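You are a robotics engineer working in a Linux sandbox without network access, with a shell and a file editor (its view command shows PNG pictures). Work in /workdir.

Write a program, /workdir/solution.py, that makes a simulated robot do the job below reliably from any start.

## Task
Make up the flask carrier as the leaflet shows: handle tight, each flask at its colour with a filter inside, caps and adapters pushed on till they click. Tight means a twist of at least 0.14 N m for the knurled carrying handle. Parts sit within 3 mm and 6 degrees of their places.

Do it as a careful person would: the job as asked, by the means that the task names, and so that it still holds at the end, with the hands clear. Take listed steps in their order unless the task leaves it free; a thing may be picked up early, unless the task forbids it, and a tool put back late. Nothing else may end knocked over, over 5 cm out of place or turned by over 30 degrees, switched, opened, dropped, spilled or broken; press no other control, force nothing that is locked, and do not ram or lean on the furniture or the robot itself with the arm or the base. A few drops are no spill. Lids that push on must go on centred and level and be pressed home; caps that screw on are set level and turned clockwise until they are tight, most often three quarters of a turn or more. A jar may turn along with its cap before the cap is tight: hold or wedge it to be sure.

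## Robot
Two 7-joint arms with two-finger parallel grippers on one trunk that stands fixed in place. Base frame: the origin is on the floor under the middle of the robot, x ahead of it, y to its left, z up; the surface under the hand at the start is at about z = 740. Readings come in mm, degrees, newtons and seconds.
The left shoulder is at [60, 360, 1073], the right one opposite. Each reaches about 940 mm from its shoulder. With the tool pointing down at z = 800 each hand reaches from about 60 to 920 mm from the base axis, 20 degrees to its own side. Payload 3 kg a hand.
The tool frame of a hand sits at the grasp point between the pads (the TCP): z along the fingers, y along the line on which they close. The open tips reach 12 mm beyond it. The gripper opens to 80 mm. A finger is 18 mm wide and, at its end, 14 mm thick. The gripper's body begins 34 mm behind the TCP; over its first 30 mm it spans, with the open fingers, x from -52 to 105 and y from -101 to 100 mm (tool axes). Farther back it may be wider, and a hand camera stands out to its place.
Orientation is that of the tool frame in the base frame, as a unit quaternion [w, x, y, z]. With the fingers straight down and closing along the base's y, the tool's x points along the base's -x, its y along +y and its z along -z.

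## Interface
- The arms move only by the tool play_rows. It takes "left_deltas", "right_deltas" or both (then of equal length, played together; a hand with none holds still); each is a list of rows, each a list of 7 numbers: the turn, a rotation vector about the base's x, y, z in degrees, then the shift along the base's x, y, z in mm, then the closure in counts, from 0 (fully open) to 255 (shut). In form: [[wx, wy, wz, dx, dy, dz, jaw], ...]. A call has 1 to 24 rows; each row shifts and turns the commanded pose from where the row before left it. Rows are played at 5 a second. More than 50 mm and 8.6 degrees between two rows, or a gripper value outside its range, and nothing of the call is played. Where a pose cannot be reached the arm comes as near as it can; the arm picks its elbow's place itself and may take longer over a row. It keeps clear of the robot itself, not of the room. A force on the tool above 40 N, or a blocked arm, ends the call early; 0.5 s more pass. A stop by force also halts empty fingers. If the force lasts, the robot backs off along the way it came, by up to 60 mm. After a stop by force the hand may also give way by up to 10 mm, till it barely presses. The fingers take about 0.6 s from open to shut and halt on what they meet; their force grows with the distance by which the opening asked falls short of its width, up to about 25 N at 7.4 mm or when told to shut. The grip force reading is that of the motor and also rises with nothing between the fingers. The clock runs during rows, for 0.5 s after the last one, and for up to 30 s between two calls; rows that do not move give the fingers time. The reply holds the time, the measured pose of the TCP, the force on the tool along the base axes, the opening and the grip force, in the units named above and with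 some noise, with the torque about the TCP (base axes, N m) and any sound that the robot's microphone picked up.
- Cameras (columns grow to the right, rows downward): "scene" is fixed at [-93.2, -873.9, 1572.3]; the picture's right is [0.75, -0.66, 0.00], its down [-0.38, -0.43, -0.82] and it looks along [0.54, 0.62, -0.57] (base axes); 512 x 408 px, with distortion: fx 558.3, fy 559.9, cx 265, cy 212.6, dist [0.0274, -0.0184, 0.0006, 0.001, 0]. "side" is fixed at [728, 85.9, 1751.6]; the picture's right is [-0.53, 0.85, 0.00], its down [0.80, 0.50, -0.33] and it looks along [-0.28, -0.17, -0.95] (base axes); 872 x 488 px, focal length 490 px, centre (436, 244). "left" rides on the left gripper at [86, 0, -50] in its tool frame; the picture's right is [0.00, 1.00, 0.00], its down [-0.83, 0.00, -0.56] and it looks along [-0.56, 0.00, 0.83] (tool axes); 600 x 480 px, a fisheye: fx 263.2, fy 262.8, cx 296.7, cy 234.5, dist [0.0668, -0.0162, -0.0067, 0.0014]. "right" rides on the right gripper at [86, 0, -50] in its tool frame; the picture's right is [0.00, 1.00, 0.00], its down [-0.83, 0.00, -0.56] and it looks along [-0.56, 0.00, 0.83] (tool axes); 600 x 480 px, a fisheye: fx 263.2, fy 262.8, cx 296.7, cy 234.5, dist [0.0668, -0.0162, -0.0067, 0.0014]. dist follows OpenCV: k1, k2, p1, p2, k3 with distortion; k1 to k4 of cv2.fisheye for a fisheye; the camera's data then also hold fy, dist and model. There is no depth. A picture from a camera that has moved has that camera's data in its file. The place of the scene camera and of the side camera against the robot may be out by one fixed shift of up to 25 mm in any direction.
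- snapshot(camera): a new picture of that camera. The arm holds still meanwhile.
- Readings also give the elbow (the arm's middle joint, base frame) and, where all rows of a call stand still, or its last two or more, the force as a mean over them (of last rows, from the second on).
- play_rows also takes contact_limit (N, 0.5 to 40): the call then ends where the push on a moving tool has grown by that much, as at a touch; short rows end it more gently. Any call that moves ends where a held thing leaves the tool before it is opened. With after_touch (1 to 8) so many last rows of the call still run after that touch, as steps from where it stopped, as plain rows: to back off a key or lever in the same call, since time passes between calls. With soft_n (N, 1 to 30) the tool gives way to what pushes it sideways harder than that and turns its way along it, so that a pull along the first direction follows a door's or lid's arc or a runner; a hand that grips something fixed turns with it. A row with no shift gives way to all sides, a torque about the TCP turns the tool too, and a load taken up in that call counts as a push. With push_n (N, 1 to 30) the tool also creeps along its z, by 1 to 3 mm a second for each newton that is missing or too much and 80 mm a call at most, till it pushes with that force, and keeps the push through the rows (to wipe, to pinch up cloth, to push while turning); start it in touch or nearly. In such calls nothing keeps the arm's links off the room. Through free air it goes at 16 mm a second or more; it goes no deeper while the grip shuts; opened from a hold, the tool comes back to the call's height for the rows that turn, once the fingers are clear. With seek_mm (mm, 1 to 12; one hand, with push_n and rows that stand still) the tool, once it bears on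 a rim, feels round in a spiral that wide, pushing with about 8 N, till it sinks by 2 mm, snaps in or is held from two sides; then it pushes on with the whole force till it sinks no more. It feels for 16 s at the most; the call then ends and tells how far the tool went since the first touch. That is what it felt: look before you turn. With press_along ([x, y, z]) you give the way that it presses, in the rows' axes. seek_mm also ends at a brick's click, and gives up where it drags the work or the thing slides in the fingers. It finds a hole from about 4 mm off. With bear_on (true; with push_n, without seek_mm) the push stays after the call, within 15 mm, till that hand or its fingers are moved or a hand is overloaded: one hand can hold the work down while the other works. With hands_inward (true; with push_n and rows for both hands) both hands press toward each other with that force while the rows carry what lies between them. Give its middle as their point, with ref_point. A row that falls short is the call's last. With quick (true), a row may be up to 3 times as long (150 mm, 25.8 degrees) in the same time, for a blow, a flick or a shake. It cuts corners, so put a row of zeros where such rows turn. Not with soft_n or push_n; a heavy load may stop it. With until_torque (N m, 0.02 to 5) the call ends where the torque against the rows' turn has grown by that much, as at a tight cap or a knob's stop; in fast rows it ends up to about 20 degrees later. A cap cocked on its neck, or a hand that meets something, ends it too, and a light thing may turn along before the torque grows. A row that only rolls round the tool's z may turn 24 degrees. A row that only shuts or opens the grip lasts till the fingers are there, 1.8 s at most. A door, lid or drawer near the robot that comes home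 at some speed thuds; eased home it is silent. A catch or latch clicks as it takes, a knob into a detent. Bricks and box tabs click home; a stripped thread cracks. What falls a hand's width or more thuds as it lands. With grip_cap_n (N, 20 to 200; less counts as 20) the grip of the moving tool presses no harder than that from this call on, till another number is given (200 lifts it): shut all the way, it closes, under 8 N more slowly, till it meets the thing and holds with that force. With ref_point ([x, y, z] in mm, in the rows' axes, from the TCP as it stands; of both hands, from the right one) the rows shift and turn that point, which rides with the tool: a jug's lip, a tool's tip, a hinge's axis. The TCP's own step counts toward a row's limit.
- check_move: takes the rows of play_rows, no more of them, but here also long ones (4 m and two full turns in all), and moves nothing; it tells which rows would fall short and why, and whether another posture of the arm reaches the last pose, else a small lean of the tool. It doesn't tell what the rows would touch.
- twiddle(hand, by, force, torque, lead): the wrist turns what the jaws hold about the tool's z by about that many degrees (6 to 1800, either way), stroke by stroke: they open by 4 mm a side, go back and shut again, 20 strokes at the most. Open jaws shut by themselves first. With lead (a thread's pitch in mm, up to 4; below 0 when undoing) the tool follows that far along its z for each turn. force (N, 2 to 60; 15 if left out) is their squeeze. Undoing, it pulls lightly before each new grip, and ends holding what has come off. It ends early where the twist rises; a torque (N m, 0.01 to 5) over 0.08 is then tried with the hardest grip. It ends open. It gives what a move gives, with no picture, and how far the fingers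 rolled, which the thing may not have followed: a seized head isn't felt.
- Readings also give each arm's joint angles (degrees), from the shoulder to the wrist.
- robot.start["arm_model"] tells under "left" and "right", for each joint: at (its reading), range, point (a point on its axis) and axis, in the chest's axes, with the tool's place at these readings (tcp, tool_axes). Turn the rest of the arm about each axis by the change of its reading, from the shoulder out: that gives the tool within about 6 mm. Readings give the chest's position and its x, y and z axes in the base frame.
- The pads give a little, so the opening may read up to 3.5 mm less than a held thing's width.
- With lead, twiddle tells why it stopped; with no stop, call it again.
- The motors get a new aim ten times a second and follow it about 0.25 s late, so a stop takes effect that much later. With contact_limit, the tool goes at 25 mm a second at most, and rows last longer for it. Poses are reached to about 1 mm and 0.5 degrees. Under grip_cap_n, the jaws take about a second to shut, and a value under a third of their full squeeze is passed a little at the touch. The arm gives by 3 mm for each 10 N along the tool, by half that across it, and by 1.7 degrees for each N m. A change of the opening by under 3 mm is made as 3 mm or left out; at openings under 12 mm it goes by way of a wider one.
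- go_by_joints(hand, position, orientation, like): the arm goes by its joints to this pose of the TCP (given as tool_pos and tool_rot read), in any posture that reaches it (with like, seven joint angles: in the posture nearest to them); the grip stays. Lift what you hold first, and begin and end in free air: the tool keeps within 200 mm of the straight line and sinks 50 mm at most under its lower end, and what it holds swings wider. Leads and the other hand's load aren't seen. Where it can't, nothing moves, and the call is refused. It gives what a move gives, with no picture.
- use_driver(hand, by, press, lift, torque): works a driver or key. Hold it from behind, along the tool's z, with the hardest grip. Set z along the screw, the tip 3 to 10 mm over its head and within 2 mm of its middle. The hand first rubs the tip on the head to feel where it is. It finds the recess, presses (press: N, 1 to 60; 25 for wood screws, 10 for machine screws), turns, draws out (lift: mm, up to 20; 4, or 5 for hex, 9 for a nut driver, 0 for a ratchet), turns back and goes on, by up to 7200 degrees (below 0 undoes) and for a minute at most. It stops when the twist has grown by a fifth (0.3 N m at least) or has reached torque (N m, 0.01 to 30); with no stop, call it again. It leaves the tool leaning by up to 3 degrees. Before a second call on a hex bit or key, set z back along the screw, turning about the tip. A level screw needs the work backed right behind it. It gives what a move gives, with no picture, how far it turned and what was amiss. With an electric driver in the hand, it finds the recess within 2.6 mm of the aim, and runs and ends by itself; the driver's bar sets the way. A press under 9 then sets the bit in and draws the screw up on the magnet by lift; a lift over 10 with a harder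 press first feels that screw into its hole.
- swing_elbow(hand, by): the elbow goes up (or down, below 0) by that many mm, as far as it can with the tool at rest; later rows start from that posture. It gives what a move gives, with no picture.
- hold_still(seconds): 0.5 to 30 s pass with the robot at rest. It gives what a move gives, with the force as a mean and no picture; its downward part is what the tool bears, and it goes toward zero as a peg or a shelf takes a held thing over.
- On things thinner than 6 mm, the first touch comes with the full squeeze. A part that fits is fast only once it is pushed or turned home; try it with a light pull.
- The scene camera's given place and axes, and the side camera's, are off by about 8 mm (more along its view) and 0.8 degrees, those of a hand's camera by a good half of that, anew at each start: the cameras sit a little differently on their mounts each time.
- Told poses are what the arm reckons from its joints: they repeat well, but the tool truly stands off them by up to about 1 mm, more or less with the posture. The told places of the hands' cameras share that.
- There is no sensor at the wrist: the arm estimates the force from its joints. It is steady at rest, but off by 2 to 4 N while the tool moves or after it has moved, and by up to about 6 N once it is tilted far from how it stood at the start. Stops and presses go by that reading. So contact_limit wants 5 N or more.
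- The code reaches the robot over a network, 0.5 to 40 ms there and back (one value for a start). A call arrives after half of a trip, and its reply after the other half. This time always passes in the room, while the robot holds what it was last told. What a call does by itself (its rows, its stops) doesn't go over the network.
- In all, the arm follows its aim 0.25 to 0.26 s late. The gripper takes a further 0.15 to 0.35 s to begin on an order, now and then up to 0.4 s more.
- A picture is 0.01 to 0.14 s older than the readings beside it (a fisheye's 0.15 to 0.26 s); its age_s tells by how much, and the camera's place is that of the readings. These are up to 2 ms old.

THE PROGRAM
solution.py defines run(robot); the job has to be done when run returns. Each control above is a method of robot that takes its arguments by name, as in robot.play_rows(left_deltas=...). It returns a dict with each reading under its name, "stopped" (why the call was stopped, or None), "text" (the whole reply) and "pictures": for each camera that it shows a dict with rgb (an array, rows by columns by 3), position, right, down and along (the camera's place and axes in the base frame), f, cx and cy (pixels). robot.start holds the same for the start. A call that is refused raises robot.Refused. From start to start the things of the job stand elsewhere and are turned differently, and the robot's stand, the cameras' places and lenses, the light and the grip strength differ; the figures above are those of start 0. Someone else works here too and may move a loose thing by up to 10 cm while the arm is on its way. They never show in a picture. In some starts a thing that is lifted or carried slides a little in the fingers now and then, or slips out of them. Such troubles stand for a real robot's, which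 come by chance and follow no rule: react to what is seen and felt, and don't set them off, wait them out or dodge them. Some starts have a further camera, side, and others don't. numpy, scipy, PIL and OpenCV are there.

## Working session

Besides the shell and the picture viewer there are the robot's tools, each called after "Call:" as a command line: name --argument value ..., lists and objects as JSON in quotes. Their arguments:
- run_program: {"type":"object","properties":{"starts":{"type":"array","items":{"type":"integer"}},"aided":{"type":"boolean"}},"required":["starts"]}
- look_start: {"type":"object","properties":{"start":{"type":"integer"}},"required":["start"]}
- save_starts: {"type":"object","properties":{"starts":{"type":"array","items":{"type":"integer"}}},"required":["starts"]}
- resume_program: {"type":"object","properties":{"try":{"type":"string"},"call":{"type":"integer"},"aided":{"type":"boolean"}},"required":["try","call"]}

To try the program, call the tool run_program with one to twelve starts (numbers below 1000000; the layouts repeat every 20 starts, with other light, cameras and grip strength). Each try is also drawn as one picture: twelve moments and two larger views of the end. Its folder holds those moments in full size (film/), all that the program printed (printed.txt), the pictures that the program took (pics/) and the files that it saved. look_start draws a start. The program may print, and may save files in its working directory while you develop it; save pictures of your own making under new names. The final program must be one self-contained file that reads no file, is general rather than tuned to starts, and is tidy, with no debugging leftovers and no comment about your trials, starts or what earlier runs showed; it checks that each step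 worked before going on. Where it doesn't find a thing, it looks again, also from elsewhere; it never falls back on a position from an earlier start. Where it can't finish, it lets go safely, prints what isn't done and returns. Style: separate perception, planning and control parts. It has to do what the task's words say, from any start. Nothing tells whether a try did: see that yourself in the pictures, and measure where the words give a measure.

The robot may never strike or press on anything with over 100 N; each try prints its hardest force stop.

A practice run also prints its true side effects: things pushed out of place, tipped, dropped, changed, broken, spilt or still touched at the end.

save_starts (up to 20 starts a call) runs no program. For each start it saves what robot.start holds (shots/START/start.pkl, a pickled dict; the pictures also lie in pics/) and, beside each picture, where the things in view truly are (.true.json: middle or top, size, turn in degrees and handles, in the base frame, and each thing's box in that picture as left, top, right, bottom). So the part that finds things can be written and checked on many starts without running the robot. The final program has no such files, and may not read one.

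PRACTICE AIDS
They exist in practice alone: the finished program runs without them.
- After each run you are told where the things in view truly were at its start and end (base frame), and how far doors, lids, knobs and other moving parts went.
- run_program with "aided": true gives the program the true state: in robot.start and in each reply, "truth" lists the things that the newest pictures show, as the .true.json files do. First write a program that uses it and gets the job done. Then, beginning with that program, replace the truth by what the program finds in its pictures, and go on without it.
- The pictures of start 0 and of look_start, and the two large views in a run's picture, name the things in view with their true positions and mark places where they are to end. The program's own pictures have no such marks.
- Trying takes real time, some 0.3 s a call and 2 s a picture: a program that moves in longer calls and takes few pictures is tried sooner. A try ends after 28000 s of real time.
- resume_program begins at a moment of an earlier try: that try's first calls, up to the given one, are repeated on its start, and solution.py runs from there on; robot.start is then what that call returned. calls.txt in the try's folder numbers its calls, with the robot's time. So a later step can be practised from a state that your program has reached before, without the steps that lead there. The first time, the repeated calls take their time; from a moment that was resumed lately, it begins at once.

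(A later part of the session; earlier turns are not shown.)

```bash
cd /workdir && ls && wc -l src/*.py && cat build.sh
```

```text
build.sh
cases.pkl
dbg.py
dev_common.py
dv.py
e1.py
e2.py
explore1.py
lib.py
m0.txt
mk
mk_cases.py
mock.py
o0.txt
o1.txt
pics
rp.py
runs
shots
show.sh
solution.py
src
src_bak_1030
src_bak_1120
src_bak_1210
src_bak_1320
st.py
start0
sub.py
t1.py
t10.py
t11.py
t12.py
t13.py
t14.py
t15.py
t16.py
t17.py
t18.py
t19.py
t2.py
t20.py
t21.py
t22.py
t23.py
t24.py
t25.py
t26.py
t27.py
t28.py
t29.py
t3.py
t30.py
t31.py
t32.py
t33.py
t34.py
t35.py
t36.py
t4.py
t5.py
t5b.py
t6.py
t7.py
t8.py
t9.py
u1.py
v
x1.txt
xlib.py
   106 src/a_geometry.py
   362 src/b_models.py
   366 src/c_perception.py
   251 src/d_scene.py
   480 src/e_planning.py
   233 src/f_control.py
   448 src/g_job.py
   162 src/z_debug.py
  2408 total
#!/bin/bash
# build.sh final | build.sh dev ["python lines"]
cd /workdir
cat src/[a-h]_*.py > lib.py
cat lib.py src/z_debug.py > dbg.py
if [ "$1" = final ]; then cp lib.py solution.py; elif [ -n "$1" ]; then cp dbg.py solution.py; echo "$2" >> solution.py; fi
true
```

```bash
cd /workdir && cat src/g_job.py
```

```text
# ======================================================================================
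# The job
# ======================================================================================

STEPS = ([(HANDLE_KIND, None)] + [(FLASK_KINDS[colour], colour) for colour in COLOURS]
         + [(kind, colour) for kind in (FILTER_KIND, CAP_KIND, ADAPTER_KIND) for colour in COLOURS])
ATTEMPTS, ADJUSTMENTS = 16, 3  # for each step
OVERVIEW = pose((520, 0, 1010), DOWN)
PARKED = {side: pose((400, 520 * sign, 1080), DOWN) for side, sign in SIDES.items()}


def step_name(kind, colour):
    return f"{kind.name} at {colour}" if colour else kind.name


class Job:
    def __init__(self, robot):
        self.link = Link(robot)
        self.arms = {side: Arm(self.link, side) for side in SIDES}
        self.scene = Scene()
        self.planner = Planner(self.scene, self.arms)
        self.last_seen = {}  # by kind: where a part of it was when it went missing
        self.fastened, self.done = set(), set()  # the steps whose part is home, and those checked by eye too
        self.doubts = 0  # how often something has gone amiss with the part in the hand
        self.carrier_checked = False  # whether the carrier has been sought anew since that part was taken
        self.vain_searches = 0  # of the whole bench, in this step

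    # ---- getting about

    def go(self, arm, end, opening=None):
        """Takes a hand along a clear way to a pose, and gives it an opening on the way."""
        def way():
            return next(filter(arm.can_follow, self.planner.routes(arm.side, end, opening)), None)
        if not (legs := way()):
            arm.unwind(shifted(PARKED[arm.side], 50 * Z))
            if not (legs := way()):
                self.planner.shunned.append(end)
                raise NoWay(f"no clear way for the {arm.side} hand")
        if opening:
            if len(legs) > 1 and opening > arm.opening + 5:
                arm.follow(legs[:2])
                legs = legs[2:]
            arm.set_jaws(opening)
        arm.follow(legs)

    def park(self, arm):
        if not close(arm.pose, PARKED[arm.side], 10, 10):
            self.go(arm, PARKED[arm.side])

    def travel(self, arm, end, opening=None):
        """Takes a hand to a pose, with the other arm out of the way."""
        self.park(self.arms[other(arm.side)])
        self.go(arm, end, opening)

    def look_at(self, arm, target, distance, angles, lowest=0.0):
        """Views of a point from those of some directions, each a yaw and a slant, that the arm can take up."""
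        self.park(self.arms[other(arm.side)])
        views = []
        for yaw, slant in angles:
            tool = self.planner.viewpoint(arm.side, target, distance, yaw, slant, lowest)
            if tool is not None:
                with contextlib.suppress(NoWay):
                    self.go(arm, tool, None if arm.part else 80.0)
                    views.append(arm.look())
        return views

    def arm_near(self, point):
        return self.arms["left" if point[1] > 0 else "right"]

    # ---- finding things

    def survey(self):
        """Finds the carrier, how each camera sits on its hand, and the things on either side of the carrier."""
        scene, start = self.scene, self.link.readings
        first = {side: View(arm.camera, start["pictures"][side], arm.pose, arm.opening) for side, arm in self.arms.items()}
        for side, sign in (("right", -1), ("left", 1)):
            arm = self.arms[side]
            self.travel(arm, OVERVIEW)
            overview = arm.look()
            find_pads(arm.camera, [overview, first[side]])
            balance_colours(overview)
            self.locate_carrier(arm, [overview])
            centre = scene.carrier.pose[:3, 3]
            scene.leaflet = scene.leaflet or scene.find_fixture(
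                LEAFLET, [R @ turn(Y, -60) for R in yaws(5, -25, 26)],
                centre[:2] + np.array([[170, -160], [430, 160]]), [overview], 0.25)
            views = self.look_at(arm, scene.carrier.middle, 290, [(-70 * sign, 30)], 950)
            aside = np.array([centre[0] + 10, 0.8 * centre[1] + 270 * sign, TABLE_Z])
            views += self.look_at(arm, aside, 320, [(0, 25), (0, 0), (-80 * sign, 30)], 950)
            scene.move_carrier(calibrate(arm.camera, [overview] + views, scene.carrier.pose))
            self.take_stock(arm, views[-3:] + [overview], aside)
        for kind in dict(STEPS):
            self.search(kind, thorough=False)

    def take_stock(self, arm, views, spot):
        """Finds the tray with its parts, or else the mat with its own, round a spot, and looks along its borders."""
        scene, middles = self.scene, round_about(spot, 130)
        tray = None if scene.tray else scene.find_fixture(TRAY, yaws(2.5, -20, 21), middles, views, 0.33)
        if tray:
            scene.tray, kinds = tray, (HANDLE_KIND, ADAPTER_KIND, FILTER_KIND)
        else:
            scene.mat = scene.mat or scene.find_fixture(MAT, yaws(2.5, -20, 21), middles, views, 0.12)
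            kinds = (*FLASK_KINDS.values(), CAP_KIND)
        home = (tray or scene.mat).pose if tray or scene.mat else pose(spot)
        for corner in ((110, 85, 0), (110, -85, 0), (-110, -85, 0), (-110, 85, 0)):
            views = views + self.look_at(arm, apply(home, np.array(corner)), 265, [(0, 10)], 930)
        for kind in kinds:
            scene.discover(kind, views, round_about(home[:3, 3], 210), self.unused(kind))

    def locate_carrier(self, arm, views):
        """Finds the carrier in these views, or else in new ones from above the middle of the bench."""
        spots = grid((480, -150, TABLE_Z), (680, 150, TABLE_Z), 150.0)
        for spot in [None, *spots]:
            views = views if spot is None else self.look_at(arm, spot, 340, [(0, 15)], 1000)
            if views and self.scene.find_carrier(views, np.array([[380, -230], [780, 230]]), yaws(4)):
                return
        raise Setback("the carrier was not found")

    def unused(self, kind):
        """How many parts of a kind should be lying loose."""
        open_steps = [step for step in STEPS if step[0] is kind and step not in self.scene.seated]
        return len(open_steps) - sum(bool(arm.part) and arm.part.kind is kind for arm in self.arms.values())

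    def search(self, kind, thorough):
        """Looks for the missing parts of a kind: where one was last seen, then at other spots of the bench."""
        scene = self.scene
        home = (scene.mat if kind is CAP_KIND or kind in FLASK_KINDS.values() else scene.tray) or scene.carrier
        start = self.last_seen.get(kind, home.middle)
        spots = [start + offset for offset in ((0, 0, 0), (130, 0, 0), (-130, 0, 0))]
        if thorough:
            spots += sorted(grid((370, -440, 0), (770, 360, 0), 200.0), key=lambda spot: np.linalg.norm((spot - start)[:2]))
        for spot in spots:
            if len(scene.loose_of(kind)) >= self.unused(kind):
                return
            spot = np.array([*np.clip(spot[:2], *BENCH), TABLE_Z])
            arm = self.arm_near(spot)
            views = self.look_at(arm, spot, 270, [(0, 5), (-70 * SIDES[arm.side], 30), (40 * SIDES[arm.side], 30)], 930)
            if len(views) > 1:
                scene.discover(kind, views, round_about(spot, 140), self.unused(kind), 0.7 ** self.vain_searches)

    def lose(self, thing):
        """Notes that a part is no longer where it was."""
        self.last_seen[thing.kind] = thing.middle
        if thing in self.scene.loose:
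            self.scene.loose.remove(thing)

    # ---- handling parts

    def choose(self, kind, seatable):
        """The loose part of a kind that is easiest to bring on, with the grasp for it."""
        self.search(kind, thorough=not self.scene.loose_of(kind))
        things = self.scene.loose_of(kind)
        options = [(thing, grasp) for thing in things if (grasp := self.planner.plan(thing, seatable))]
        if options:
            return min(options, key=lambda option: option[1].cost)
        for thing in things:
            self.lose(thing)
        self.vain_searches += not things
        raise Setback("no way to take it was found" if things else "it was not found")

    def approach(self, kind, colour):
        """Chooses a loose part, and looks at it from close by. Gives it, with the grasp at whose standoff the hand is."""
        seatable = self.planner.seatable(kind, colour)
        thing, grasp = self.choose(kind, seatable)
        arm, views = self.arms[grasp.side], []
        if thing.tilt > 10:
            facing = heading(-grasp.tool[:3, 0])
            views = self.look_at(arm, thing.middle, 170, [(facing - 70 * np.sign(facing), 30)])
        for _ in range(3):
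            self.travel(arm, backed(grasp.tool, STANDOFF), grasp.opening)
            views = views[:1] + [arm.look()]
            if not self.scene.confirm(thing, views):
                self.lose(thing)
                raise Setback("it is no longer where it was seen")
            grasp = self.planner.plan(thing, seatable, [arm.side], arm.pose)
            if grasp is None:
                raise Setback("it lies otherwise than it seemed to")
            if close(backed(grasp.tool, STANDOFF), arm.pose, 12, 8):
                break
        else:
            self.travel(arm, backed(grasp.tool, STANDOFF), grasp.opening)
        return thing, grasp

    def pick(self, thing, grasp):
        """Takes a loose part and lifts it."""
        arm, self.doubts, self.carrier_checked = self.arms[grasp.side], 0, False
        self.lose(thing)
        try:
            arm.take(thing, grasp)
            out = shifted(arm.pose, 24 * (thing.pose[:3, 2] if thing.in_hole else Z))
            thing.in_hole = False
            arm.follow([[out, shifted(out, 30 * Z)]], 14.0)
        except Setback:
            self.planner.shunned.append(grasp.tool)
            raise

    def slide_out(self, thing, grasp):
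        """Slides a loose part to where it can be gripped, and finds it there."""
        steps = self.planner.sliding(grasp.side, thing, grasp.tool)
        steps = self.planner.loosening(grasp.side, thing, grasp.tool) if steps is None else steps
        self.planner.shunned.append(grasp.tool)
        way = self.arms[grasp.side].slide(grasp.tool, steps)
        thing.pose = shifted(thing.pose, way)
        self.lose(thing)

    def check_hold(self, arm, *views):
        """Corrects how the part sits in a hand by that hand's view, and maybe the other's. Gives by how much."""
        before = arm.part.skin
        self.scene.confirm_held(arm.part, arm.grip, *views)
        arm.held = inverse(arm.pose) @ arm.part.pose
        return np.linalg.norm(arm.part.skin - before, axis=1).max()

    def seating(self, arm, colour, present=None):
        """The tool pose at which the held part is in its place, or None if it is held in the wrong way for that."""
        kind = arm.part.kind
        found = arm.grip in kind.seating_grips and self.planner.seating(arm.side, kind, colour, arm.held, arm.grip.width, present)
        return found[1] if found else None

    def line_up(self, arm, colour, shown):
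        """Brings the held part just over its place, looking at both on the way. Gives how deep below the seat lies.

        If the part has just been shown to both cameras, one view alone does not overrule them by much.
        """
        scene, part = self.scene, arm.part
        support, tool = scene.support(part.kind, colour), self.seating(arm, colour)
        if tool is None:
            raise Setback("it has shifted in the hand")
        self.travel(arm, shifted(tool, (part.kind.entry + 45) * Z))
        for rise in (part.kind.entry + 12, part.kind.entry + 6):
            view, held = arm.look(), arm.held
            unsure = self.check_hold(arm, view) > 4
            if unsure and shown:
                unsure, arm.held, part.pose = False, held, arm.pose @ held
            if not scene.confirm_carrier(view, [part]) and not self.carrier_checked:
                self.carrier_checked = True
                arm.move(shifted(arm.pose, 60 * Z))
                self.locate_carrier(arm, self.look_at(arm, scene.carrier.middle, 340, [(0, 15)], 1000))
                raise Setback("the carrier had to be sought anew")
            if support is not scene.carrier:
                scene.confirm_support(support, view, part)
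            tool = self.seating(arm, colour, arm.pose)
            if tool is None or unsure:
                arm.move(shifted(arm.pose, 40 * Z))
                raise Setback("it has shifted in the hand")
            arm.move(shifted(tool, rise * Z))
        arm.settle(shifted(tool, rise * Z))
        return arm.pose[2, 3] - tool[2, 3]

    def push_home(self, arm, colour, depth, extra_force=0.0):
        """Lowers the held part onto its seat and fastens it there. Gives how far above the seat it has stuck, or 0."""
        kind = arm.part.kind
        lowest, force, slack = {"rests": (kind.spare, 5.0, 2.5), "clicks": (-5.0, 20.0 + extra_force, 6.0),
                                "screws": (2.0, 3.5, 7.5)}[kind.fastening]
        height, clicked = arm.lower(depth, kind.entry, lowest, force)
        if not clicked and height > max(lowest, 0) + slack:
            return height
        if clicked or kind.fastening == "rests" or (kind.fastening == "screws" and arm.screw_down()):
            self.fastened.add((kind, colour))
        return 0.0

    def leave(self, arm, part, colour):
        """Lets go of a part in its place, and checks that it is there, sits rightly and is fast."""
        scene, step = self.scene, (part.kind, colour)
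        arm.let_go(arm.grip.width + 9)
        part.pose, scene.seated[step] = scene.goal(*step), part
        arm.move(backed(arm.pose, STANDOFF))
        views = [arm.look()]
        seen = scene.confirm_seated(part, views)
        if not seen or scene.flaw(part, colour):
            facing = heading(-arm.pose[:3, 0])
            views += self.look_at(arm, part.middle, 150, [(facing - side * np.sign(facing), 35) for side in (55, 110)])
            part.pose = scene.goal(*step)
            seen = scene.confirm_seated(part, views)
        if not seen and (part.kind.fastening == "rests" or step not in self.fastened):
            self.fastened.discard(step)
            del scene.seated[step]
            raise Setback("it is not in its place")
        flaw = scene.flaw(part, colour) if step in self.fastened else "it is not fast yet"
        if flaw:
            raise Setback(flaw)
        self.done.add(step)

    def seat(self, arm, colour):
        """Puts the held part in its place. After a mishap, both cameras first look at how it is held."""
        shown = self.doubts and self.show(arm, dict.fromkeys(arm.part.kind.passing_grips, 0.0))
        if shown:
            helper = self.arms[other(arm.side)]
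            helper.move(backed(helper.pose, 50))
        part, depth = arm.part, self.line_up(arm, colour, shown)
        hover = arm.pose
        height = self.push_home(arm, colour, depth)
        if height:
            arm.move(shifted(arm.pose, (hover[2, 3] + 10 - arm.pose[2, 3]) * Z), 10.0)
            raise Setback(f"it stuck {height:.0f} mm above its seat")
        self.leave(arm, part, colour)

    def adjust(self, kind, colour):
        """Takes a seated part anew, sets it straight and, unless it is fast, pushes or turns it home."""
        part, seatable = self.scene.seated[kind, colour], self.planner.seatable(kind, colour)
        grasps = [grasp for side in SIDES if (grasp := next(self.planner.grasps(side, part, seatable[side]), None))]
        if not grasps:
            raise Setback("no way to take it again was found")
        grasp = min(grasps, key=lambda option: option.cost)
        arm = self.arms[grasp.side]
        self.travel(arm, backed(grasp.tool, STANDOFF), grasp.opening)
        self.scene.confirm_seated(part, [arm.look()])
        grasp = next(self.planner.grasps(arm.side, part, {grasp.grip: 0.0}, arm.pose), grasp)
        arm.take(part, grasp)
        try:
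            tool = self.seating(arm, colour, arm.pose)
            if tool is not None:
                depth = arm.pose[2, 3] - tool[2, 3]
                arm.settle(shifted(tool, depth * Z))
                if kind.fastening == "rests" or (kind, colour) not in self.fastened:
                    self.push_home(arm, colour, depth, extra_force=8.0)
        finally:
            self.leave(arm, part, colour)

    def show(self, giver, grips):
        """Holds the part out to the other hand, which comes close as if to take it in one of some grips (with costs).

        Both hands look at it. Gives the other hand's grasp, or None if there is no way to meet.
        """
        part, taker = giver.part, self.arms[other(giver.side)]
        meeting = self.planner.handing(giver.side, part, giver.held, giver.grip, grips)
        if meeting is None:
            return None
        giving, grasp = meeting
        on_part = inverse(giving @ giver.held) @ grasp.tool
        self.travel(giver, giving)
        self.go(taker, backed(grasp.tool, STANDOFF + 50), grasp.opening)
        for back in (STANDOFF + 30, STANDOFF):
            taker.move(backed(part.pose @ on_part, back))
            self.check_hold(giver, giver.look(), taker.look())
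        grasp.tool = part.pose @ on_part
        return grasp

    def hand_over(self, giver, grips):
        """Passes the held part to the other hand in one of some grips (with costs). False if there is no way to."""
        grasp, taker = self.show(giver, grips), self.arms[other(giver.side)]
        if grasp is None:
            return False
        try:
            taker.take(giver.part, grasp)
        except Setback:
            taker.move(backed(taker.pose, 50))
            raise
        giver.let_go(giver.grip.width + 30)
        giver.move(backed(giver.pose, STANDOFF))
        self.check_hold(taker, taker.look(), giver.look())
        giver.move(backed(giver.pose, 50))
        return True

    def set_down(self, arm, seatable=None, anyhow=False):
        """Lays the held part down in the open; if seatable is given, so that it can go on. False if there is no way to."""
        tool = self.planner.setting_down(arm.side, arm.part, arm.held, arm.grip, seatable, anyhow)
        if tool is None:
            return False
        self.travel(arm, shifted(tool, 30 * Z))
        arm.creep(tool)
        part = arm.part
        arm.let_go(arm.grip.width + 18)
        part.pose = toppled(part.shape, part.pose, self.scene.surface)
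        self.scene.loose.append(part)
        arm.move(backed(arm.pose, STANDOFF))
        return True

    def put_aside(self, arm):
        """Frees the hands of the held part, in the gentlest way that there is."""
        if self.set_down(arm):
            return
        if self.hand_over(arm, dict.fromkeys(arm.part.kind.passing_grips, 0.0)):
            arm = self.arms[other(arm.side)]
        if not (self.set_down(arm) or self.set_down(arm, anyhow=True)):
            raise Setback("no way to lay it down was found")

    def bring_on(self, arm, colour):
        """Seats the held part if its grip allows that, and else prepares a better grip."""
        kind = arm.part.kind
        if self.doubts > 2:
            self.put_aside(arm)
        elif self.seating(arm, colour) is not None:
            self.seat(arm, colour)
        else:
            self.check_hold(arm, arm.look())
            seatable = self.planner.seatable(kind, colour)
            if not (self.hand_over(arm, seatable[other(arm.side)]) or self.set_down(arm, seatable)
                    or self.hand_over(arm, dict.fromkeys(kind.passing_grips, 0.0))):
                self.put_aside(arm)

    def attempt(self, kind, colour):
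        """Takes a step a stage further."""
        if (kind, colour) in self.scene.seated:
            self.adjust(kind, colour)
            return
        arm = next((arm for arm in self.arms.values() if arm.part), None)
        if arm is None:
            thing, grasp = self.approach(kind, colour)
            if grasp.grip in kind.presses:
                self.slide_out(thing, grasp)
                return
            self.pick(thing, grasp)
            arm = self.arms[grasp.side]
        part = arm.part
        try:
            self.bring_on(arm, colour)
        except Setback:
            self.doubts += 1
            if not any(arm.part for arm in self.arms.values()) and part not in self.scene.things():
                self.lose(part)
            raise

    def do_step(self, kind, colour):
        """Works on a step till it is done. A part that stays in doubt in its place is left for the report."""
        step, adjustments, self.vain_searches = (kind, colour), 0, 0
        self.planner.shunned.clear()
        for _ in range(ATTEMPTS):
            adjustments += step in self.scene.seated
            if step in self.done or adjustments > ADJUSTMENTS or self.vain_searches > 1:
                break
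            try:
                self.attempt(kind, colour)
            except Setback as setback:
                print(f"{step_name(kind, colour)}: {setback}")
        if step not in self.scene.seated:
            raise Setback(f"the {step_name(kind, colour)} could not be put in place")

    def finish(self):
        """Lays down what is still held and takes both hands clear."""
        for action, arm in itertools.product((self.put_aside, self.park), self.arms.values()):
            try:
                if arm.part or action == self.park:
                    action(arm)
            except Setback as setback:
                print(f"While taking the {arm.side} hand clear: {setback}")


def run(robot):
    job = Job(robot)
    try:
        job.survey()
        for step in STEPS:
            job.do_step(*step)
    except Setback as setback:
        print(f"Stopping: {setback}")
    job.finish()
    left = [step_name(*step) for step in STEPS if step not in job.done]
    print("Not done: " + ", ".join(left) if left else "The carrier is made up.")
```

```bash
cd /workdir && cat src/f_control.py && cat src/z_debug.py
```

```text
# ======================================================================================
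# Control
# ======================================================================================

STILL = np.zeros(6)  # a row that does not move
GIVE = 0.3  # mm by which the arm gives along the tool for each newton
TIGHT = 0.14  # N m
PROBES = np.diff(np.vstack([0 * X] + [radius * spokes(Z, radius, 1.6) for radius in (1.5, 3.0, 4.5)]), axis=0)


class Setback(Exception):
    """A move or a step did not end as planned."""


class NoWay(Setback):
    """There is no clear way along which an arm gets to a pose."""


class Link:
    """The robot, with its newest readings."""

    def __init__(self, robot):
        self.robot, self.readings = robot, robot.start

    def call(self, control, **arguments):
        try:
            self.readings = getattr(self.robot, control)(**arguments)
        except self.robot.Refused as refusal:
            raise Setback(f"the robot refused {control}: {refusal}") from refusal
        return self.readings["stopped"]


def rows_along(start, poses, stride):
    """Rows of turn and shift that lead from one pose through others, gently at both ends."""
    path = np.array([start, *poses])
    places, turns = path[:, :3, 3], Rotation.from_matrix(path[:, :3, :3])
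    efforts = np.maximum(np.linalg.norm(np.diff(places, axis=0), axis=1) / stride,
                         np.degrees((turns[1:] * turns[:-1].inv()).magnitude()) / 7.5)
    marks = np.cumsum([0, *(efforts + 1e-6)])
    paces = np.ones(int(np.ceil(marks[-1] + 1.2)) if marks[-1] > 0.2 else 1)
    paces[[0, -1]] = 0.4
    stations = np.minimum(np.cumsum([0, *paces]) / paces.sum() * marks[-1], marks[-1])
    places = np.column_stack([np.interp(stations, marks, column) for column in places.T])
    turns = Slerp(marks, turns)(stations)
    return list(np.hstack([(turns[1:] * turns[:-1].inv()).as_rotvec(degrees=True), np.diff(places, axis=0)]))


class Arm:
    """One arm with its hand and its camera. While it holds a part, held is that part's pose in the tool frame."""

    def __init__(self, link, side):
        start = link.readings
        self.link, self.side = link, side
        self.reach = Reach(side, start["arm_model"][side], np.array(start["chest position"]))
        self.camera = Camera(start["pictures"][side])
        self.jaw, self.easy_posture = 0, self.reading("joint angles").tolist()
        self.part = self.grip = self.held = None

    def reading(self, name):
        return np.array(self.link.readings[f"{self.side}_{name}"], float)

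    @property
    def pose(self):
        return pose(self.reading("tool_pos"), Rotation.from_quat(np.roll(self.reading("tool_rot"), -1)).as_matrix())

    @property
    def opening(self):
        return float(self.reading("gripper_width"))

    def look(self):
        picture = self.link.robot.snapshot(camera=self.side)["pictures"][self.side]
        return View(self.camera, picture, self.pose, self.opening)

    def play(self, steps, **options):
        """Plays rows of turn and shift, and keeps track of the part in the hand. Gives why they were stopped, or None."""
        for first in range(0, len(steps), 24):
            rows = [[*map(float, step), self.jaw] for step in steps[first:first + 24]]
            stopped = self.link.call("play_rows", **{self.side + "_deltas": rows}, **options)
            if self.part:
                self.part.pose = self.pose @ self.held
                if stopped:
                    self.link.call("hold_still", seconds=0.8)
                if self.opening < 0.5 * self.grip.width:
                    self.part = None
                    raise Setback("the part slipped out of the hand")
            if stopped:
                return stopped
        return None

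    def can_follow(self, legs):
        """Whether the robot reckons that the arm, as it stands now, gets along these legs."""
        path = [self.pose] + [T for leg in legs for T in leg[::-1 - len(leg) // 20][::-1]]
        rows = [[*map(float, (*rotation_vector(B[:3, :3] @ A[:3, :3].T), *(B - A)[:3, 3])), self.jaw]
                for A, B in zip(path, path[1:])]
        return f"{self.side} hand would fall short" not in self.link.robot.check_move(**{self.side + "_deltas": rows})

    def unwind(self, end):
        """Rises to the height of a pose in free air, and goes there by its joints, into an easy posture."""
        self.play(rows_along(self.pose, [shifted(self.pose, (end[2, 3] - self.pose[2, 3]) * Z)], 35.0) + [STILL])
        self.link.call("go_by_joints", hand=self.side, position=end[:3, 3].tolist(), like=self.easy_posture,
                       orientation=np.roll(Rotation.from_matrix(end[:3, :3]).as_quat(), 1).tolist())
        self.play([STILL])

    def follow(self, legs, stride=45.0):
        """Goes along legs, each a list of poses, and makes sure that the last pose is reached."""
        stride, start, end, steps = min(stride, 35.0) if self.part else stride, self.pose, legs[-1][-1], []
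        for leg in legs:
            if not close(start, leg[-1], 0.2, 0.1):
                steps += rows_along(start, leg, stride)
                start = leg[-1]
        stopped = self.play(steps + [STILL])
        if not stopped and not close(self.pose, end, 3, 1.5):
            stopped = self.play(rows_along(self.pose, [end], 15.0) + [STILL])
        if stopped or not close(self.pose, end, 3, 1.5):
            raise Setback(f"the {self.side} arm did not get there: {stopped or 'it fell short'}")

    def move(self, end, stride=25.0):
        self.follow([[end]], stride)

    def settle(self, end):
        """Goes to a pose close by, as exactly as the arm can."""
        for _ in range(3):
            if not close(self.pose, end, 0.45, 0.25):
                self.move(end, 15.0)

    def creep(self, end):
        """Goes slowly to a pose, or till the hand touches something. Gives by how much it falls short."""
        way = unit(end[:3, 3] - self.pose[:3, 3])
        self.play(rows_along(self.pose, [end], 8.0) + [STILL], contact_limit=8.0)
        return (end[:3, 3] - self.pose[:3, 3]) @ way

    def set_jaws(self, opening):
        """Asks for an opening; the fingers follow during the next rows."""
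        self.jaw = int(round(255 * (1 - min(opening, 80.0) / 80)))

    def shut(self):
        self.set_jaws(0.0)
        if self.play([STILL] * 3):
            self.play([STILL] * 3)

    def let_go(self, opening):
        self.part = None
        self.set_jaws(opening)
        self.play([STILL] * 3)

    def take(self, part, grasp):
        """From the standoff, goes round a part and shuts the fingers on it."""
        standoff = backed(grasp.tool, STANDOFF)
        self.set_jaws(grasp.opening)
        self.move(standoff)
        self.move(backed(grasp.tool, 28.0))
        self.settle(backed(grasp.tool, 28.0))
        short = self.creep(grasp.tool)
        end = backed(grasp.tool, short) if short > 1.2 else grasp.tool
        if short < 2.5:
            self.move(end)
            self.shut()
            if (-9.0 if part.kind.soft else -5.0) < self.opening - grasp.grip.width < 3.5:
                self.part, self.grip, self.held = part, grasp.grip, inverse(end) @ part.pose
                return
        found = f"the fingers shut to {self.opening:.0f} mm" if short < 2.5 else f"the hand touched {short:.0f} mm early"
        self.let_go(grasp.opening)
        self.move(standoff)
        raise Setback(found)

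    def slide(self, tool, steps):
        """From the standoff, sets the shut fingertips on a part and slides it by some level steps. Gives how far it went."""
        self.move(backed(tool, STANDOFF))
        self.move(backed(tool, 14.0))
        self.creep(tool)
        on_top, start = self.creep(shifted(self.pose, -9 * Z)) > 1, self.pose
        for first in range(0, len(steps), 3):
            rows = [STILL] * 2 + [np.array([0, 0, 0, *step / 2]) for step in steps[first:first + 3] for _ in range(2)]
            on_top = on_top and not self.play(rows, push_n=8.0, press_along=[0, 0, -1], contact_limit=18.0)
            on_top = on_top and self.pose[2, 3] > tool[2, 3] - 11
        way = (self.pose - start)[:3, 3] * (1, 1, 0)
        self.move(shifted(self.pose, 8 * Z), 8.0)
        self.move(backed(self.pose, STANDOFF))
        return way

    def feel(self, *shifts):
        """Goes by some small shifts. Gives the upward force on the tool there."""
        self.play([np.array([0, 0, 0, *shift]) for shift in shifts] + [STILL, STILL])
        return self.reading("mean force")[2]

    def lower(self, depth, entry, lowest, force):
        """Feeds the held part step by step toward its seat, which lies so deep below.

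        It ends where the part is as low as asked or bears with the force asked. Where the part fails to enter, it is
        lifted and tried at spots ever farther round. Gives the height over the seat, and whether the part clicked
        there. The load is taken off again.
        """
        seat, clicked, probes = self.pose[2, 3] - depth, False, list(PROBES)
        unloaded, load = self.feel(-1.5 * Z), 0.0
        for _ in range(60 + len(probes)):
            height = self.pose[2, 3] - seat
            entering = height > entry - 4
            bears = load > min(force, 8.0 if entering else 14.0 if clicked else force)
            if height < lowest + 0.4 or (bears and not (entering and probes)):
                break
            if bears:
                lift = GIVE * load + 2
                load = self.feel(lift * Z, 0 * Z, probes.pop(0), 0 * Z, -lift / 2 * Z, -lift / 2 * Z) - unloaded
            else:
                step = 1.2 if load > 7 or height < max(lowest, 0) + 4 else 2.0 if entering or load > 4 else 3.5
                load = self.feel(-min(step, height - lowest) * Z) - unloaded
            clicked |= "snap" in self.link.readings.get("heard", "") and self.pose[2, 3] - seat < 8
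        if load > 3:
            self.feel(GIVE * (load - 2) * Z)
        return height, clicked

    def twist_felt(self, count, enough=np.inf):
        """The torque about the vertical during some small clockwise turns, which end early once it is high enough."""
        readings = []
        while len(readings) < 3 or (len(readings) < count and np.mean(readings[-3:]) < enough):
            self.play([np.array([0, 0, -1.2, 0, 0, 0]), STILL])
            readings.append(self.reading("torque")[2])
        return np.mean(readings[-4:])

    def screw_down(self):
        """Turns the held handle clockwise till it bears well over the twist that counts as tight. True if it does."""
        opening, self.part = self.grip.width + 12, None
        for _ in range(4):
            if self.link.call("twiddle", hand=self.side, by=900, force=20, torque=0.2, lead=1.5):
                idle = self.twist_felt(5)
                self.shut()
                borne = self.twist_felt(8, idle + 2 * TIGHT) - idle
                self.let_go(opening)
                if borne > 1.5 * TIGHT:
                    return True
        return False




# ---------------- development only ----------------
import pickle, io, time, sys, traceback, copy
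RESUME = None      # (run folder, index of saved state)
EXTRA = False
OFFSET = None
UNWIND = False
ONLY = None        # stop after so many steps
_G = {}
def _names():
    out = {}
    def add(name, v):
        if isinstance(v, (Kind, Shape, Grip)): out.setdefault(id(v), (name, v))
        if isinstance(v, Kind):
            for i, g in enumerate(v.grips + list(v.presses)): add(f"{name}.g{i}", g)
    for k, v in list(globals().items()):
        if k.isupper():
                for kk, vv in v.items(): add(f"{k}.{kk}", vv)
            else: add(k, v)
    return out
def _dumps(obj):
    names = _names(); f = io.BytesIO()
    class P(pickle.Pickler):
        def persistent_id(s, o):
            if id(o) in names: return names[id(o)][0]
            if isinstance(o, type) and globals().get(o.__name__) is o: return 'class:' + o.__name__
    P(f).dump(obj); return f.getvalue()
def _loads(b):
    names = dict(_names().values())
    class U(pickle.Unpickler):
        def persistent_load(s, n): return globals()[n[6:]] if n.startswith('class:') else names.get(n)
    return U(io.BytesIO(b)).load()
def _state(job):
    return _dumps(dict(scene=vars(job.scene), job={k: v for k, v in vars(job).items() if k not in ('link', 'arms', 'scene', 'planner')},
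                       arms={s: dict(mount=a.camera.mount, gains=a.camera.gains, jaw=a.jaw, part=a.part, grip=a.grip, held=a.held) for s, a in job.arms.items()}))
def _restore(job, b):
    st = _loads(b); vars(job.scene).update(st['scene']); vars(job).update(st['job'])
    if 'done' not in st['job']: job.done = set(job.scene.seated); job.fastened = set(job.done)
    for s, d in st['arms'].items():
        job.arms[s].camera.mount = d.pop('mount'); job.arms[s].camera.gains = d.pop('gains', job.arms[s].camera.gains); vars(job.arms[s]).update(d)
def _strip(r):
    r = dict(r); r['pictures'] = {c: {k: v for k, v in p.items() if k != 'rgb'} for c, p in r.get('pictures', {}).items()}; r.pop('text', None); return r
class _Spy:
    def __init__(s, robot, start):
        s.r, s.start, s.Refused, s.log, s.states, s.truth, s.t, s.base = robot, start, robot.Refused, [], [], start.get('truth', []), start.get('time', 0), 0
    def __getattr__(s, name):
        def f(**k):
            try: r = getattr(s.r, name)(**k)
            except s.Refused as e:
                s.log.append((name, k, str(e))); raise
            s.log.append((name, k, _strip(r))); s.t = r.get('time', s.t)
            if name == 'snapshot': s.truth = r.get('truth', []); _watch(s)
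            if name == 'check_move' and 'in reach' not in r['text']: _say('[check]', r['text'][:260])
            if name == 'go_by_joints': _say('[go_by_joints]', r.get(k['hand'] + '_joint angles'), r.get(k['hand'] + '_tool_pos'))
            if r.get('stopped') or r.get('heard'): _say(f"[{name}] stopped={str(r.get('stopped'))[:150]} heard={r.get('heard')}")
            return r
        return f
def _say(*a): print(f"   #{_G['spy'].base + len(_G['spy'].log)} t{_G['spy'].t:.0f}", *a)
_OUT = []
def print(*a):
    line = ' '.join(map(str, a)); _OUT.append(line)
    if _G.get('offline'): sys.stdout.write(line + '\n')
    elif not line.startswith(' ') and not line.endswith(': done'): sys.stdout.write(line[-400:] + '\n')
def _watch(s):
    known = _G.setdefault('known', {}); job = _G.get('job')
    for t in s.truth:
        c = np.array(t['centre']); ps = known.setdefault(t['name'], [])
        hands = [a for a in job.arms.values() if np.linalg.norm(a.pose[:3, 3] - c) < 75 and a.part] if job else []
        if hands and hands[0].part and _true(hands[0].part) is t and np.linalg.norm(hands[0].part.middle - c) < 30:
            a = hands[0]; _say(f"   in hand: true {np.round(apply(inverse(a.pose), c), 1)} tilt {t['tilt']} believed {np.round(apply(a.held, a.part.shape.middle), 1)} w {a.opening}")
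        elif not any(np.linalg.norm(c - p) < 3.5 for p in ps):
            if s.log: _say('   NEW POS', t['name'], c, 'yaw', t['yaw'], 'tilt', t['tilt'])
            ps.append(c)
_KEY = {'handle': 'handle', 'filter': 'filter', 'cap': 'rubber cap', 'adapter': 'adapter'}
def _true(thing):
    n = thing.kind.name if thing.kind else 'carrier'
    key = _KEY.get(n, n.replace(' flask', '-taped'))
    ts = [t for t in _G['spy'].truth if key in t['name']]
    return min(ts, key=lambda t: np.linalg.norm(np.array(t['centre']) - thing.middle)) if ts else None
def _err(thing):
    t = _true(thing); s = f"at {np.round(thing.middle, 1)} tilt {thing.tilt:.1f}"
    if t and np.linalg.norm(thing.middle - t['centre']) < 40: s += f" | err {np.round(thing.middle - t['centre'], 1)} true tilt {t.get('tilt')}"
    return s
def _wrap(cls, name, after=None, before=None):
    old = getattr(cls, name)
    def new(self, *a, **k):
        if before: before(self, *a, **k)
        t = time.process_time(); r = old(self, *a, **k)
        if after: after(self, r, time.process_time() - t, *a, **k)
        return r
    setattr(cls, name, new)
def _save():
    s = _G['spy']
    if not _G.get('offline'): open('debug.txt', 'w').write('\n'.join(_OUT) + '\n')
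    if not _G.get('offline'): pickle.dump(dict(start=_strip(s.start), log=s.log, states=s.states, base=s.base, start_rgb={h: s.start['pictures'][h]['rgb'] for h in SIDES}), open('log.pkl', 'wb'))
def _before_attempt(job, kind, colour):
    _G['job'] = job; s = _G['spy']; s.states.append((s.base + len(s.log), step_name(kind, colour), _state(job))); _say(f"== state {len(s.states) - 1}: {step_name(kind, colour)}")
def _after_survey(job, r, dt):
    if ONLY == 0: _before_attempt(job, HANDLE_KIND, None)
    _G['spy'].truth = _G['spy'].start.get('truth', [])
    _say(f"survey cpu {dt:.0f}", {s: np.round(a.camera.mount[:3, 3], 1).tolist() for s, a in job.arms.items()}, 'fixtures', [t and np.round(t.middle).tolist() for t in (job.scene.tray, job.scene.mat, job.scene.leaflet)])
    for t in [job.scene.carrier] + job.scene.loose: print('      ', t.kind.name if t.kind else 'carrier', 'hole' * t.in_hole, _err(t))
def _g(p): return f"{p.side} tilt {p.grip.tilt} pt {np.round(p.grip.point)} depth {p.grip.depth} open {p.opening} yaw {heading(-p.tool[:3, 0]):.0f} lean {angle_between(p.tool[:3, 2], -Z):.0f} cost {p.cost:.1f}"
def _hook():
    _wrap(Job, 'attempt', before=_before_attempt)
    _wrap(Job, 'survey', _after_survey)
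    _wrap(Job, 'choose', lambda j, r, dt, *a: _say(f"choose {dt:.1f}s {_g(r[1])}"))
    _wrap(Job, 'show', lambda j, r, dt, *a: _say(f"show {r and _g(r)}"))
    _wrap(Job, 'set_down', lambda j, r, dt, *a, **k: _say(f"set_down {r} {dt:.1f}s", r and _err(j.scene.loose[-1])))
    _wrap(Job, 'hand_over', lambda j, r, dt, *a: _say(f"hand_over {r} {dt:.1f}s"))
    _wrap(Arm, 'slide', lambda a, r, dt, t, st: _say(f"slid {np.round(r)} of {np.sum(st, axis=0)}"))
    _wrap(Scene, 'confirm', lambda sc, r, dt, th, vs: _say(f"confirm {r} q {quality(th.shape, th.pose, vs, sc.things(th)):.2f}", _err(th)))
    _wrap(Scene, 'confirm_held', lambda sc, r, dt, th, g, *v: _say(f"held q {r:.2f} moved {np.round(apply(inverse(v[0].tool), th.middle) - apply(inverse(v[0].tool), _G['m']), 1)}", _err(th)), lambda sc, th, *v: _G.update(m=th.middle))
    _wrap(Scene, 'confirm_seated', lambda sc, r, dt, th, vs: _say(f"seated {th.kind.name} {r} q {quality(th.shape, th.pose, vs, sc.things(th)):.2f} dz {th.pose[2, 3] - TABLE_Z - th.kind.seat:.1f}", _yaw(sc, th), _err(th)))
    _wrap(Scene, 'confirm_support', lambda sc, r, dt, th, v, h: _say(f"support {th.kind.name} q {quality(th.shape, th.pose, [v], sc.things(th) + [h]):.2f}", _err(th)))
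    _wrap(Scene, 'discover', lambda sc, r, dt, k, v, c, n, *a: _say(f"discover {k.name} {len(sc.loose_of(k))}/{n} {dt:.0f}s") if len(sc.loose_of(k)) < n or _G['spy'].states else None)
    _wrap(Scene, 'confirm_carrier', lambda sc, r, dt, v, h=(): _say(f"carrier {r} q {quality(CARRIER, sc.carrier.pose, [v], sc.things(sc.carrier) + list(h)):.2f} yaw {heading(sc.carrier.pose[:3, 0]):.1f}", _err(sc.carrier)))
    _wrap(Arm, 'take', lambda a, r, dt, p, g: _say(f"took w {a.opening} F {a.reading('finger_force')} {_g(g)}") or (EXTRA and a.look()))
    _wrap(Arm, 'twist_felt', lambda a, r, dt, *k: _say('twist', np.round(r, 2).tolist()))
    _wrap(Arm, 'feel', lambda a, r, dt, *d: _G.setdefault('feel', []).append('P' * (len(d) > 1) + f"{a.pose[2, 3]:.1f}:{r:.0f}" + '*' * bool(a.link.readings.get('heard'))))
    _wrap(Arm, 'lower', lambda a, r, dt, *k: _say('lower', np.round(r[0], 1), r[1], ' '.join(_G.pop('feel')), 'F', a.reading('mean force').round(1)))
    if UNWIND:
        old_survey = Job.survey
        def survey(job):
            old_survey(job); a = job.arms['left']; job.go(a, pose((520, 200, 1000), turn(Z, -150) @ DOWN)); a.unwind(shifted(PARKED['left'], 50 * Z))
        Job.survey = survey
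    if OFFSET:
        old = Job.line_up
        def line_up(job, arm, *a):
            d = old(job, arm, *a); arm.move(shifted(arm.pose, np.array(OFFSET))); return d
        Job.line_up = line_up
def _yaw(sc, th):
    t = _true(th)
    return f"yaw {wrap(heading(th.pose[:3, 0]) - heading(sc.carrier.pose[:3, 0])):.1f} true {t and wrap(t['yaw'] - heading(sc.carrier.pose[:3, 0])):.1f}" if th.kind is ADAPTER_KIND and t else ''
_run = run
def run(robot):
    np.set_printoptions(suppress=True, precision=1)
    start = robot.start
    if RESUME:
        old = pickle.load(open(f'/workdir/runs/{RESUME[0]}/log.pkl', 'rb')); n, name, blob = old['states'][RESUME[1]]
        start = {**old['start'], **start, 'arm_model': old['start']['arm_model'], 'pictures': {h: dict(old['start']['pictures'][h], rgb=old['start_rgb'][h]) for h in SIDES}}
        last = [r for _, _, r in old['log'][:n - old['base']] if isinstance(r, dict) and 'left_tool_pos' in r]
        if last and 'left_tool_pos' not in robot.start: start.update({k: v for k, v in last[-1].items() if k != 'pictures'})
    spy = _G['spy'] = _Spy(robot, start)
    _watch(spy)
    if RESUME:
        spy.base = n; Job.survey = lambda job: _restore(job, blob)
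    do = Job.do_step
    def do_step(job, kind, colour):
        if (kind, colour) in job.done: return
        _G['n'] = _G.get('n', 0) + 1
        if ONLY is not None and _G['n'] > ONLY: raise Setback('enough')
        do(job, kind, colour)
    Job.do_step = do_step
    _hook(); t = time.process_time()
    try: _run(spy)
    except Exception:
        if _G.get('offline'): raise
        print(traceback.format_exc())
    _say(f"end cpu {time.process_time() - t:.0f}"); _save()
```

```bash
cd /workdir && ./build.sh dev "pass" && (OMP_NUM_THREADS=1 timeout 500 python3 mock.py 13:17 -1 > m0.txt 2>&1; tail -80 m0.txt | cut -c1-200)
```

```text
 adapter at green
  t86 slid [ 8. 72.  0.] to [691. -82. 748.]
  t113 took [691. -82. 748.] right -90 [ 0.  0. 28.] cost 31
  t126 set down [ 465. -202.  754.]
  t145 took [ 465. -202.  754.] left 90 [ 0.  0. 12.] cost 17
  t164 took [ 489.   14. 1016.] right 25 [ 0.  0. 44.] cost 7
== 022_start48 seed -1: OK t 177 cpu 23
 adapter at green
  t87 slid [  40. -176.    0.] to [ 817. -332.  748.]
  t106 took [ 817. -332.  748.] right 90 [ 0.  0. 12.] cost 33
  t116 set down [576. -58. 748.]
  t131 took [576. -58. 748.] left 90 [ 0.  0. 12.] cost 17
  t154 took [ 585.   14. 1016.] right 25 [ 0.  0. 44.] cost 6
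== 019_start49 seed -1: OK t 187 cpu 22
 adapter at green
  t95 slid [  0. -48.   0.] to [ 578. -371.  748.]
  t116 took [ 578. -371.  748.] right -90 [ 0. 13. 60.] cost 31
  t130 set down [480.  87. 748.]
  t147 took [480.  87. 748.] left 90 [ 0.  0. 12.] cost 17
  t166 took [ 485.    6. 1028.] right 25 [ 0.  0. 44.] cost 5
== 019_start50 seed -1: OK t 170 cpu 17
 adapter at green
  t100 took [ 608. -266.  747.] right -90 [ 0.  0. 28.] cost 31
  t110 set down [386. -48. 748.]
  t126 took [386. -48. 748.] right 90 [ 0.  0. 12.] cost 17
  t146 took [ 510.   -6. 1007.] left 25 [ 0.  0. 44.] cost 4
== 019_start51 seed -1: OK t 303 cpu 42
 adapter at blue
  t43 took [ 683. -285.  748.] right -90 [ 0.  0. 28.] cost 30
  t53 set down [ 482. -183.  748.]
  t73 took [ 482. -183.  748.] left 90 [ 0.  0. 12.] cost 17
  t91 took [ 490.   13. 1028.] right -25 [ 0.  0. 44.] cost 7
 adapter at yellow
  t121 took [ 637. -242.  746.] right 90 [ 0. 13. 60.] cost 31
  t131 set down [ 482. -213.  748.]
  t149 took [ 482. -213.  748.] left 90 [ 0.  0. 12.] cost 17
  t167 took [ 515.   -1. 1011.] right 25 [ 0.  0. 44.] cost 7
 adapter at green
  t217 slid [  8. -40.   0.] to [ 647. -489.  748.]
  t235 took [ 647. -489.  748.] right -90 [ 0.  0. 28.] cost 31
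  t245 set down [ 502. -203.  748.]
  t261 took [ 502. -203.  748.] right 90 [ 0.  0. 12.] cost 20
  t281 took [ 516.   -6. 1016.] left 25 [ 0.  0. 44.] cost 4
== 019_start52 seed -1: OK t 90 cpu 7
== 019_start54 seed -1: OK t 187 cpu 26
 adapter at green
  t100 slid [ 40. -48.   0.] to [ 781. -310.  748.]
  t118 took [ 781. -310.  748.] right -90 [ 0. 23. 70.] cost 32
  t127 set down [ 626. -148.  748.]
  t145 took [ 626. -148.  748.] right 90 [ 0.  0. 12.] cost 19
  t166 took [ 516.   -6. 1007.] left 25 [ 0.  0. 44.] cost 3
== 019_start53 seed -1: OK t 179 cpu 41
 adapter at green
  t93 slid [ 56. -88.   0.] to [ 791. -327.  748.]
  t111 took [ 791. -327.  748.] right 90 [ 0. 23. 70.] cost 33
  t121 set down [ 513. -298.  754.]
  t128 !!! reach left -3.5227710658867175 [ 481. -281. 1080.]
  t136 took [ 513. -298.  754.] left 90 [ 0.  0. 12.] cost 25
  t158 took [ 522.   14. 1022.] right 25 [ 0.  0. 44.] cost 6
== 019_start55 seed -1: OK t 191 cpu 18
 adapter at green
  t134 slid [  0. -32.   0.] to [ 745. -479.  748.]
  t152 took [ 745. -479.  748.] right 90 [ 0.  0. 12.] cost 16
  t170 took [ 594.   -6. 1016.] left 25 [ 0.  0. 44.] cost 4
== 019_start56 seed -1: OK t 207 cpu 29
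 adapter at green
  t139 slid [ 8. 48.  0.] to [ 722. -192.  748.]
  t163 took [ 722. -192.  748.] right 90 [ 0.  0. 12.] cost 17
  t180 took [ 559.   -6. 1011.] left 25 [ 0.  0. 44.] cost 5
== 018_start40 seed -1: OK t 209 cpu 30
 adapter at yellow
  t69 took [ 582. -341.  753.] right 90 [ 0. 23. 70.] cost 33
  t80 set down [484. -99. 748.]
  t90 took [484. -99. 748.] right 90 [ 0.  0. 12.] cost 18
  t106 took [ 510.   -6. 1007.] left 25 [ 0.  0. 44.] cost 4
 adapter at green
  t139 took [ 676. -326.  748.] right -90 [ 0.  0. 12.] cost 34
  t149 set down [484. -99. 748.]
  t167 took [484. -99. 748.] left 90 [ 0.  0. 12.] cost 16
  t185 took [ 490.   13. 1028.] right -25 [ 0.  0. 44.] cost 6
```

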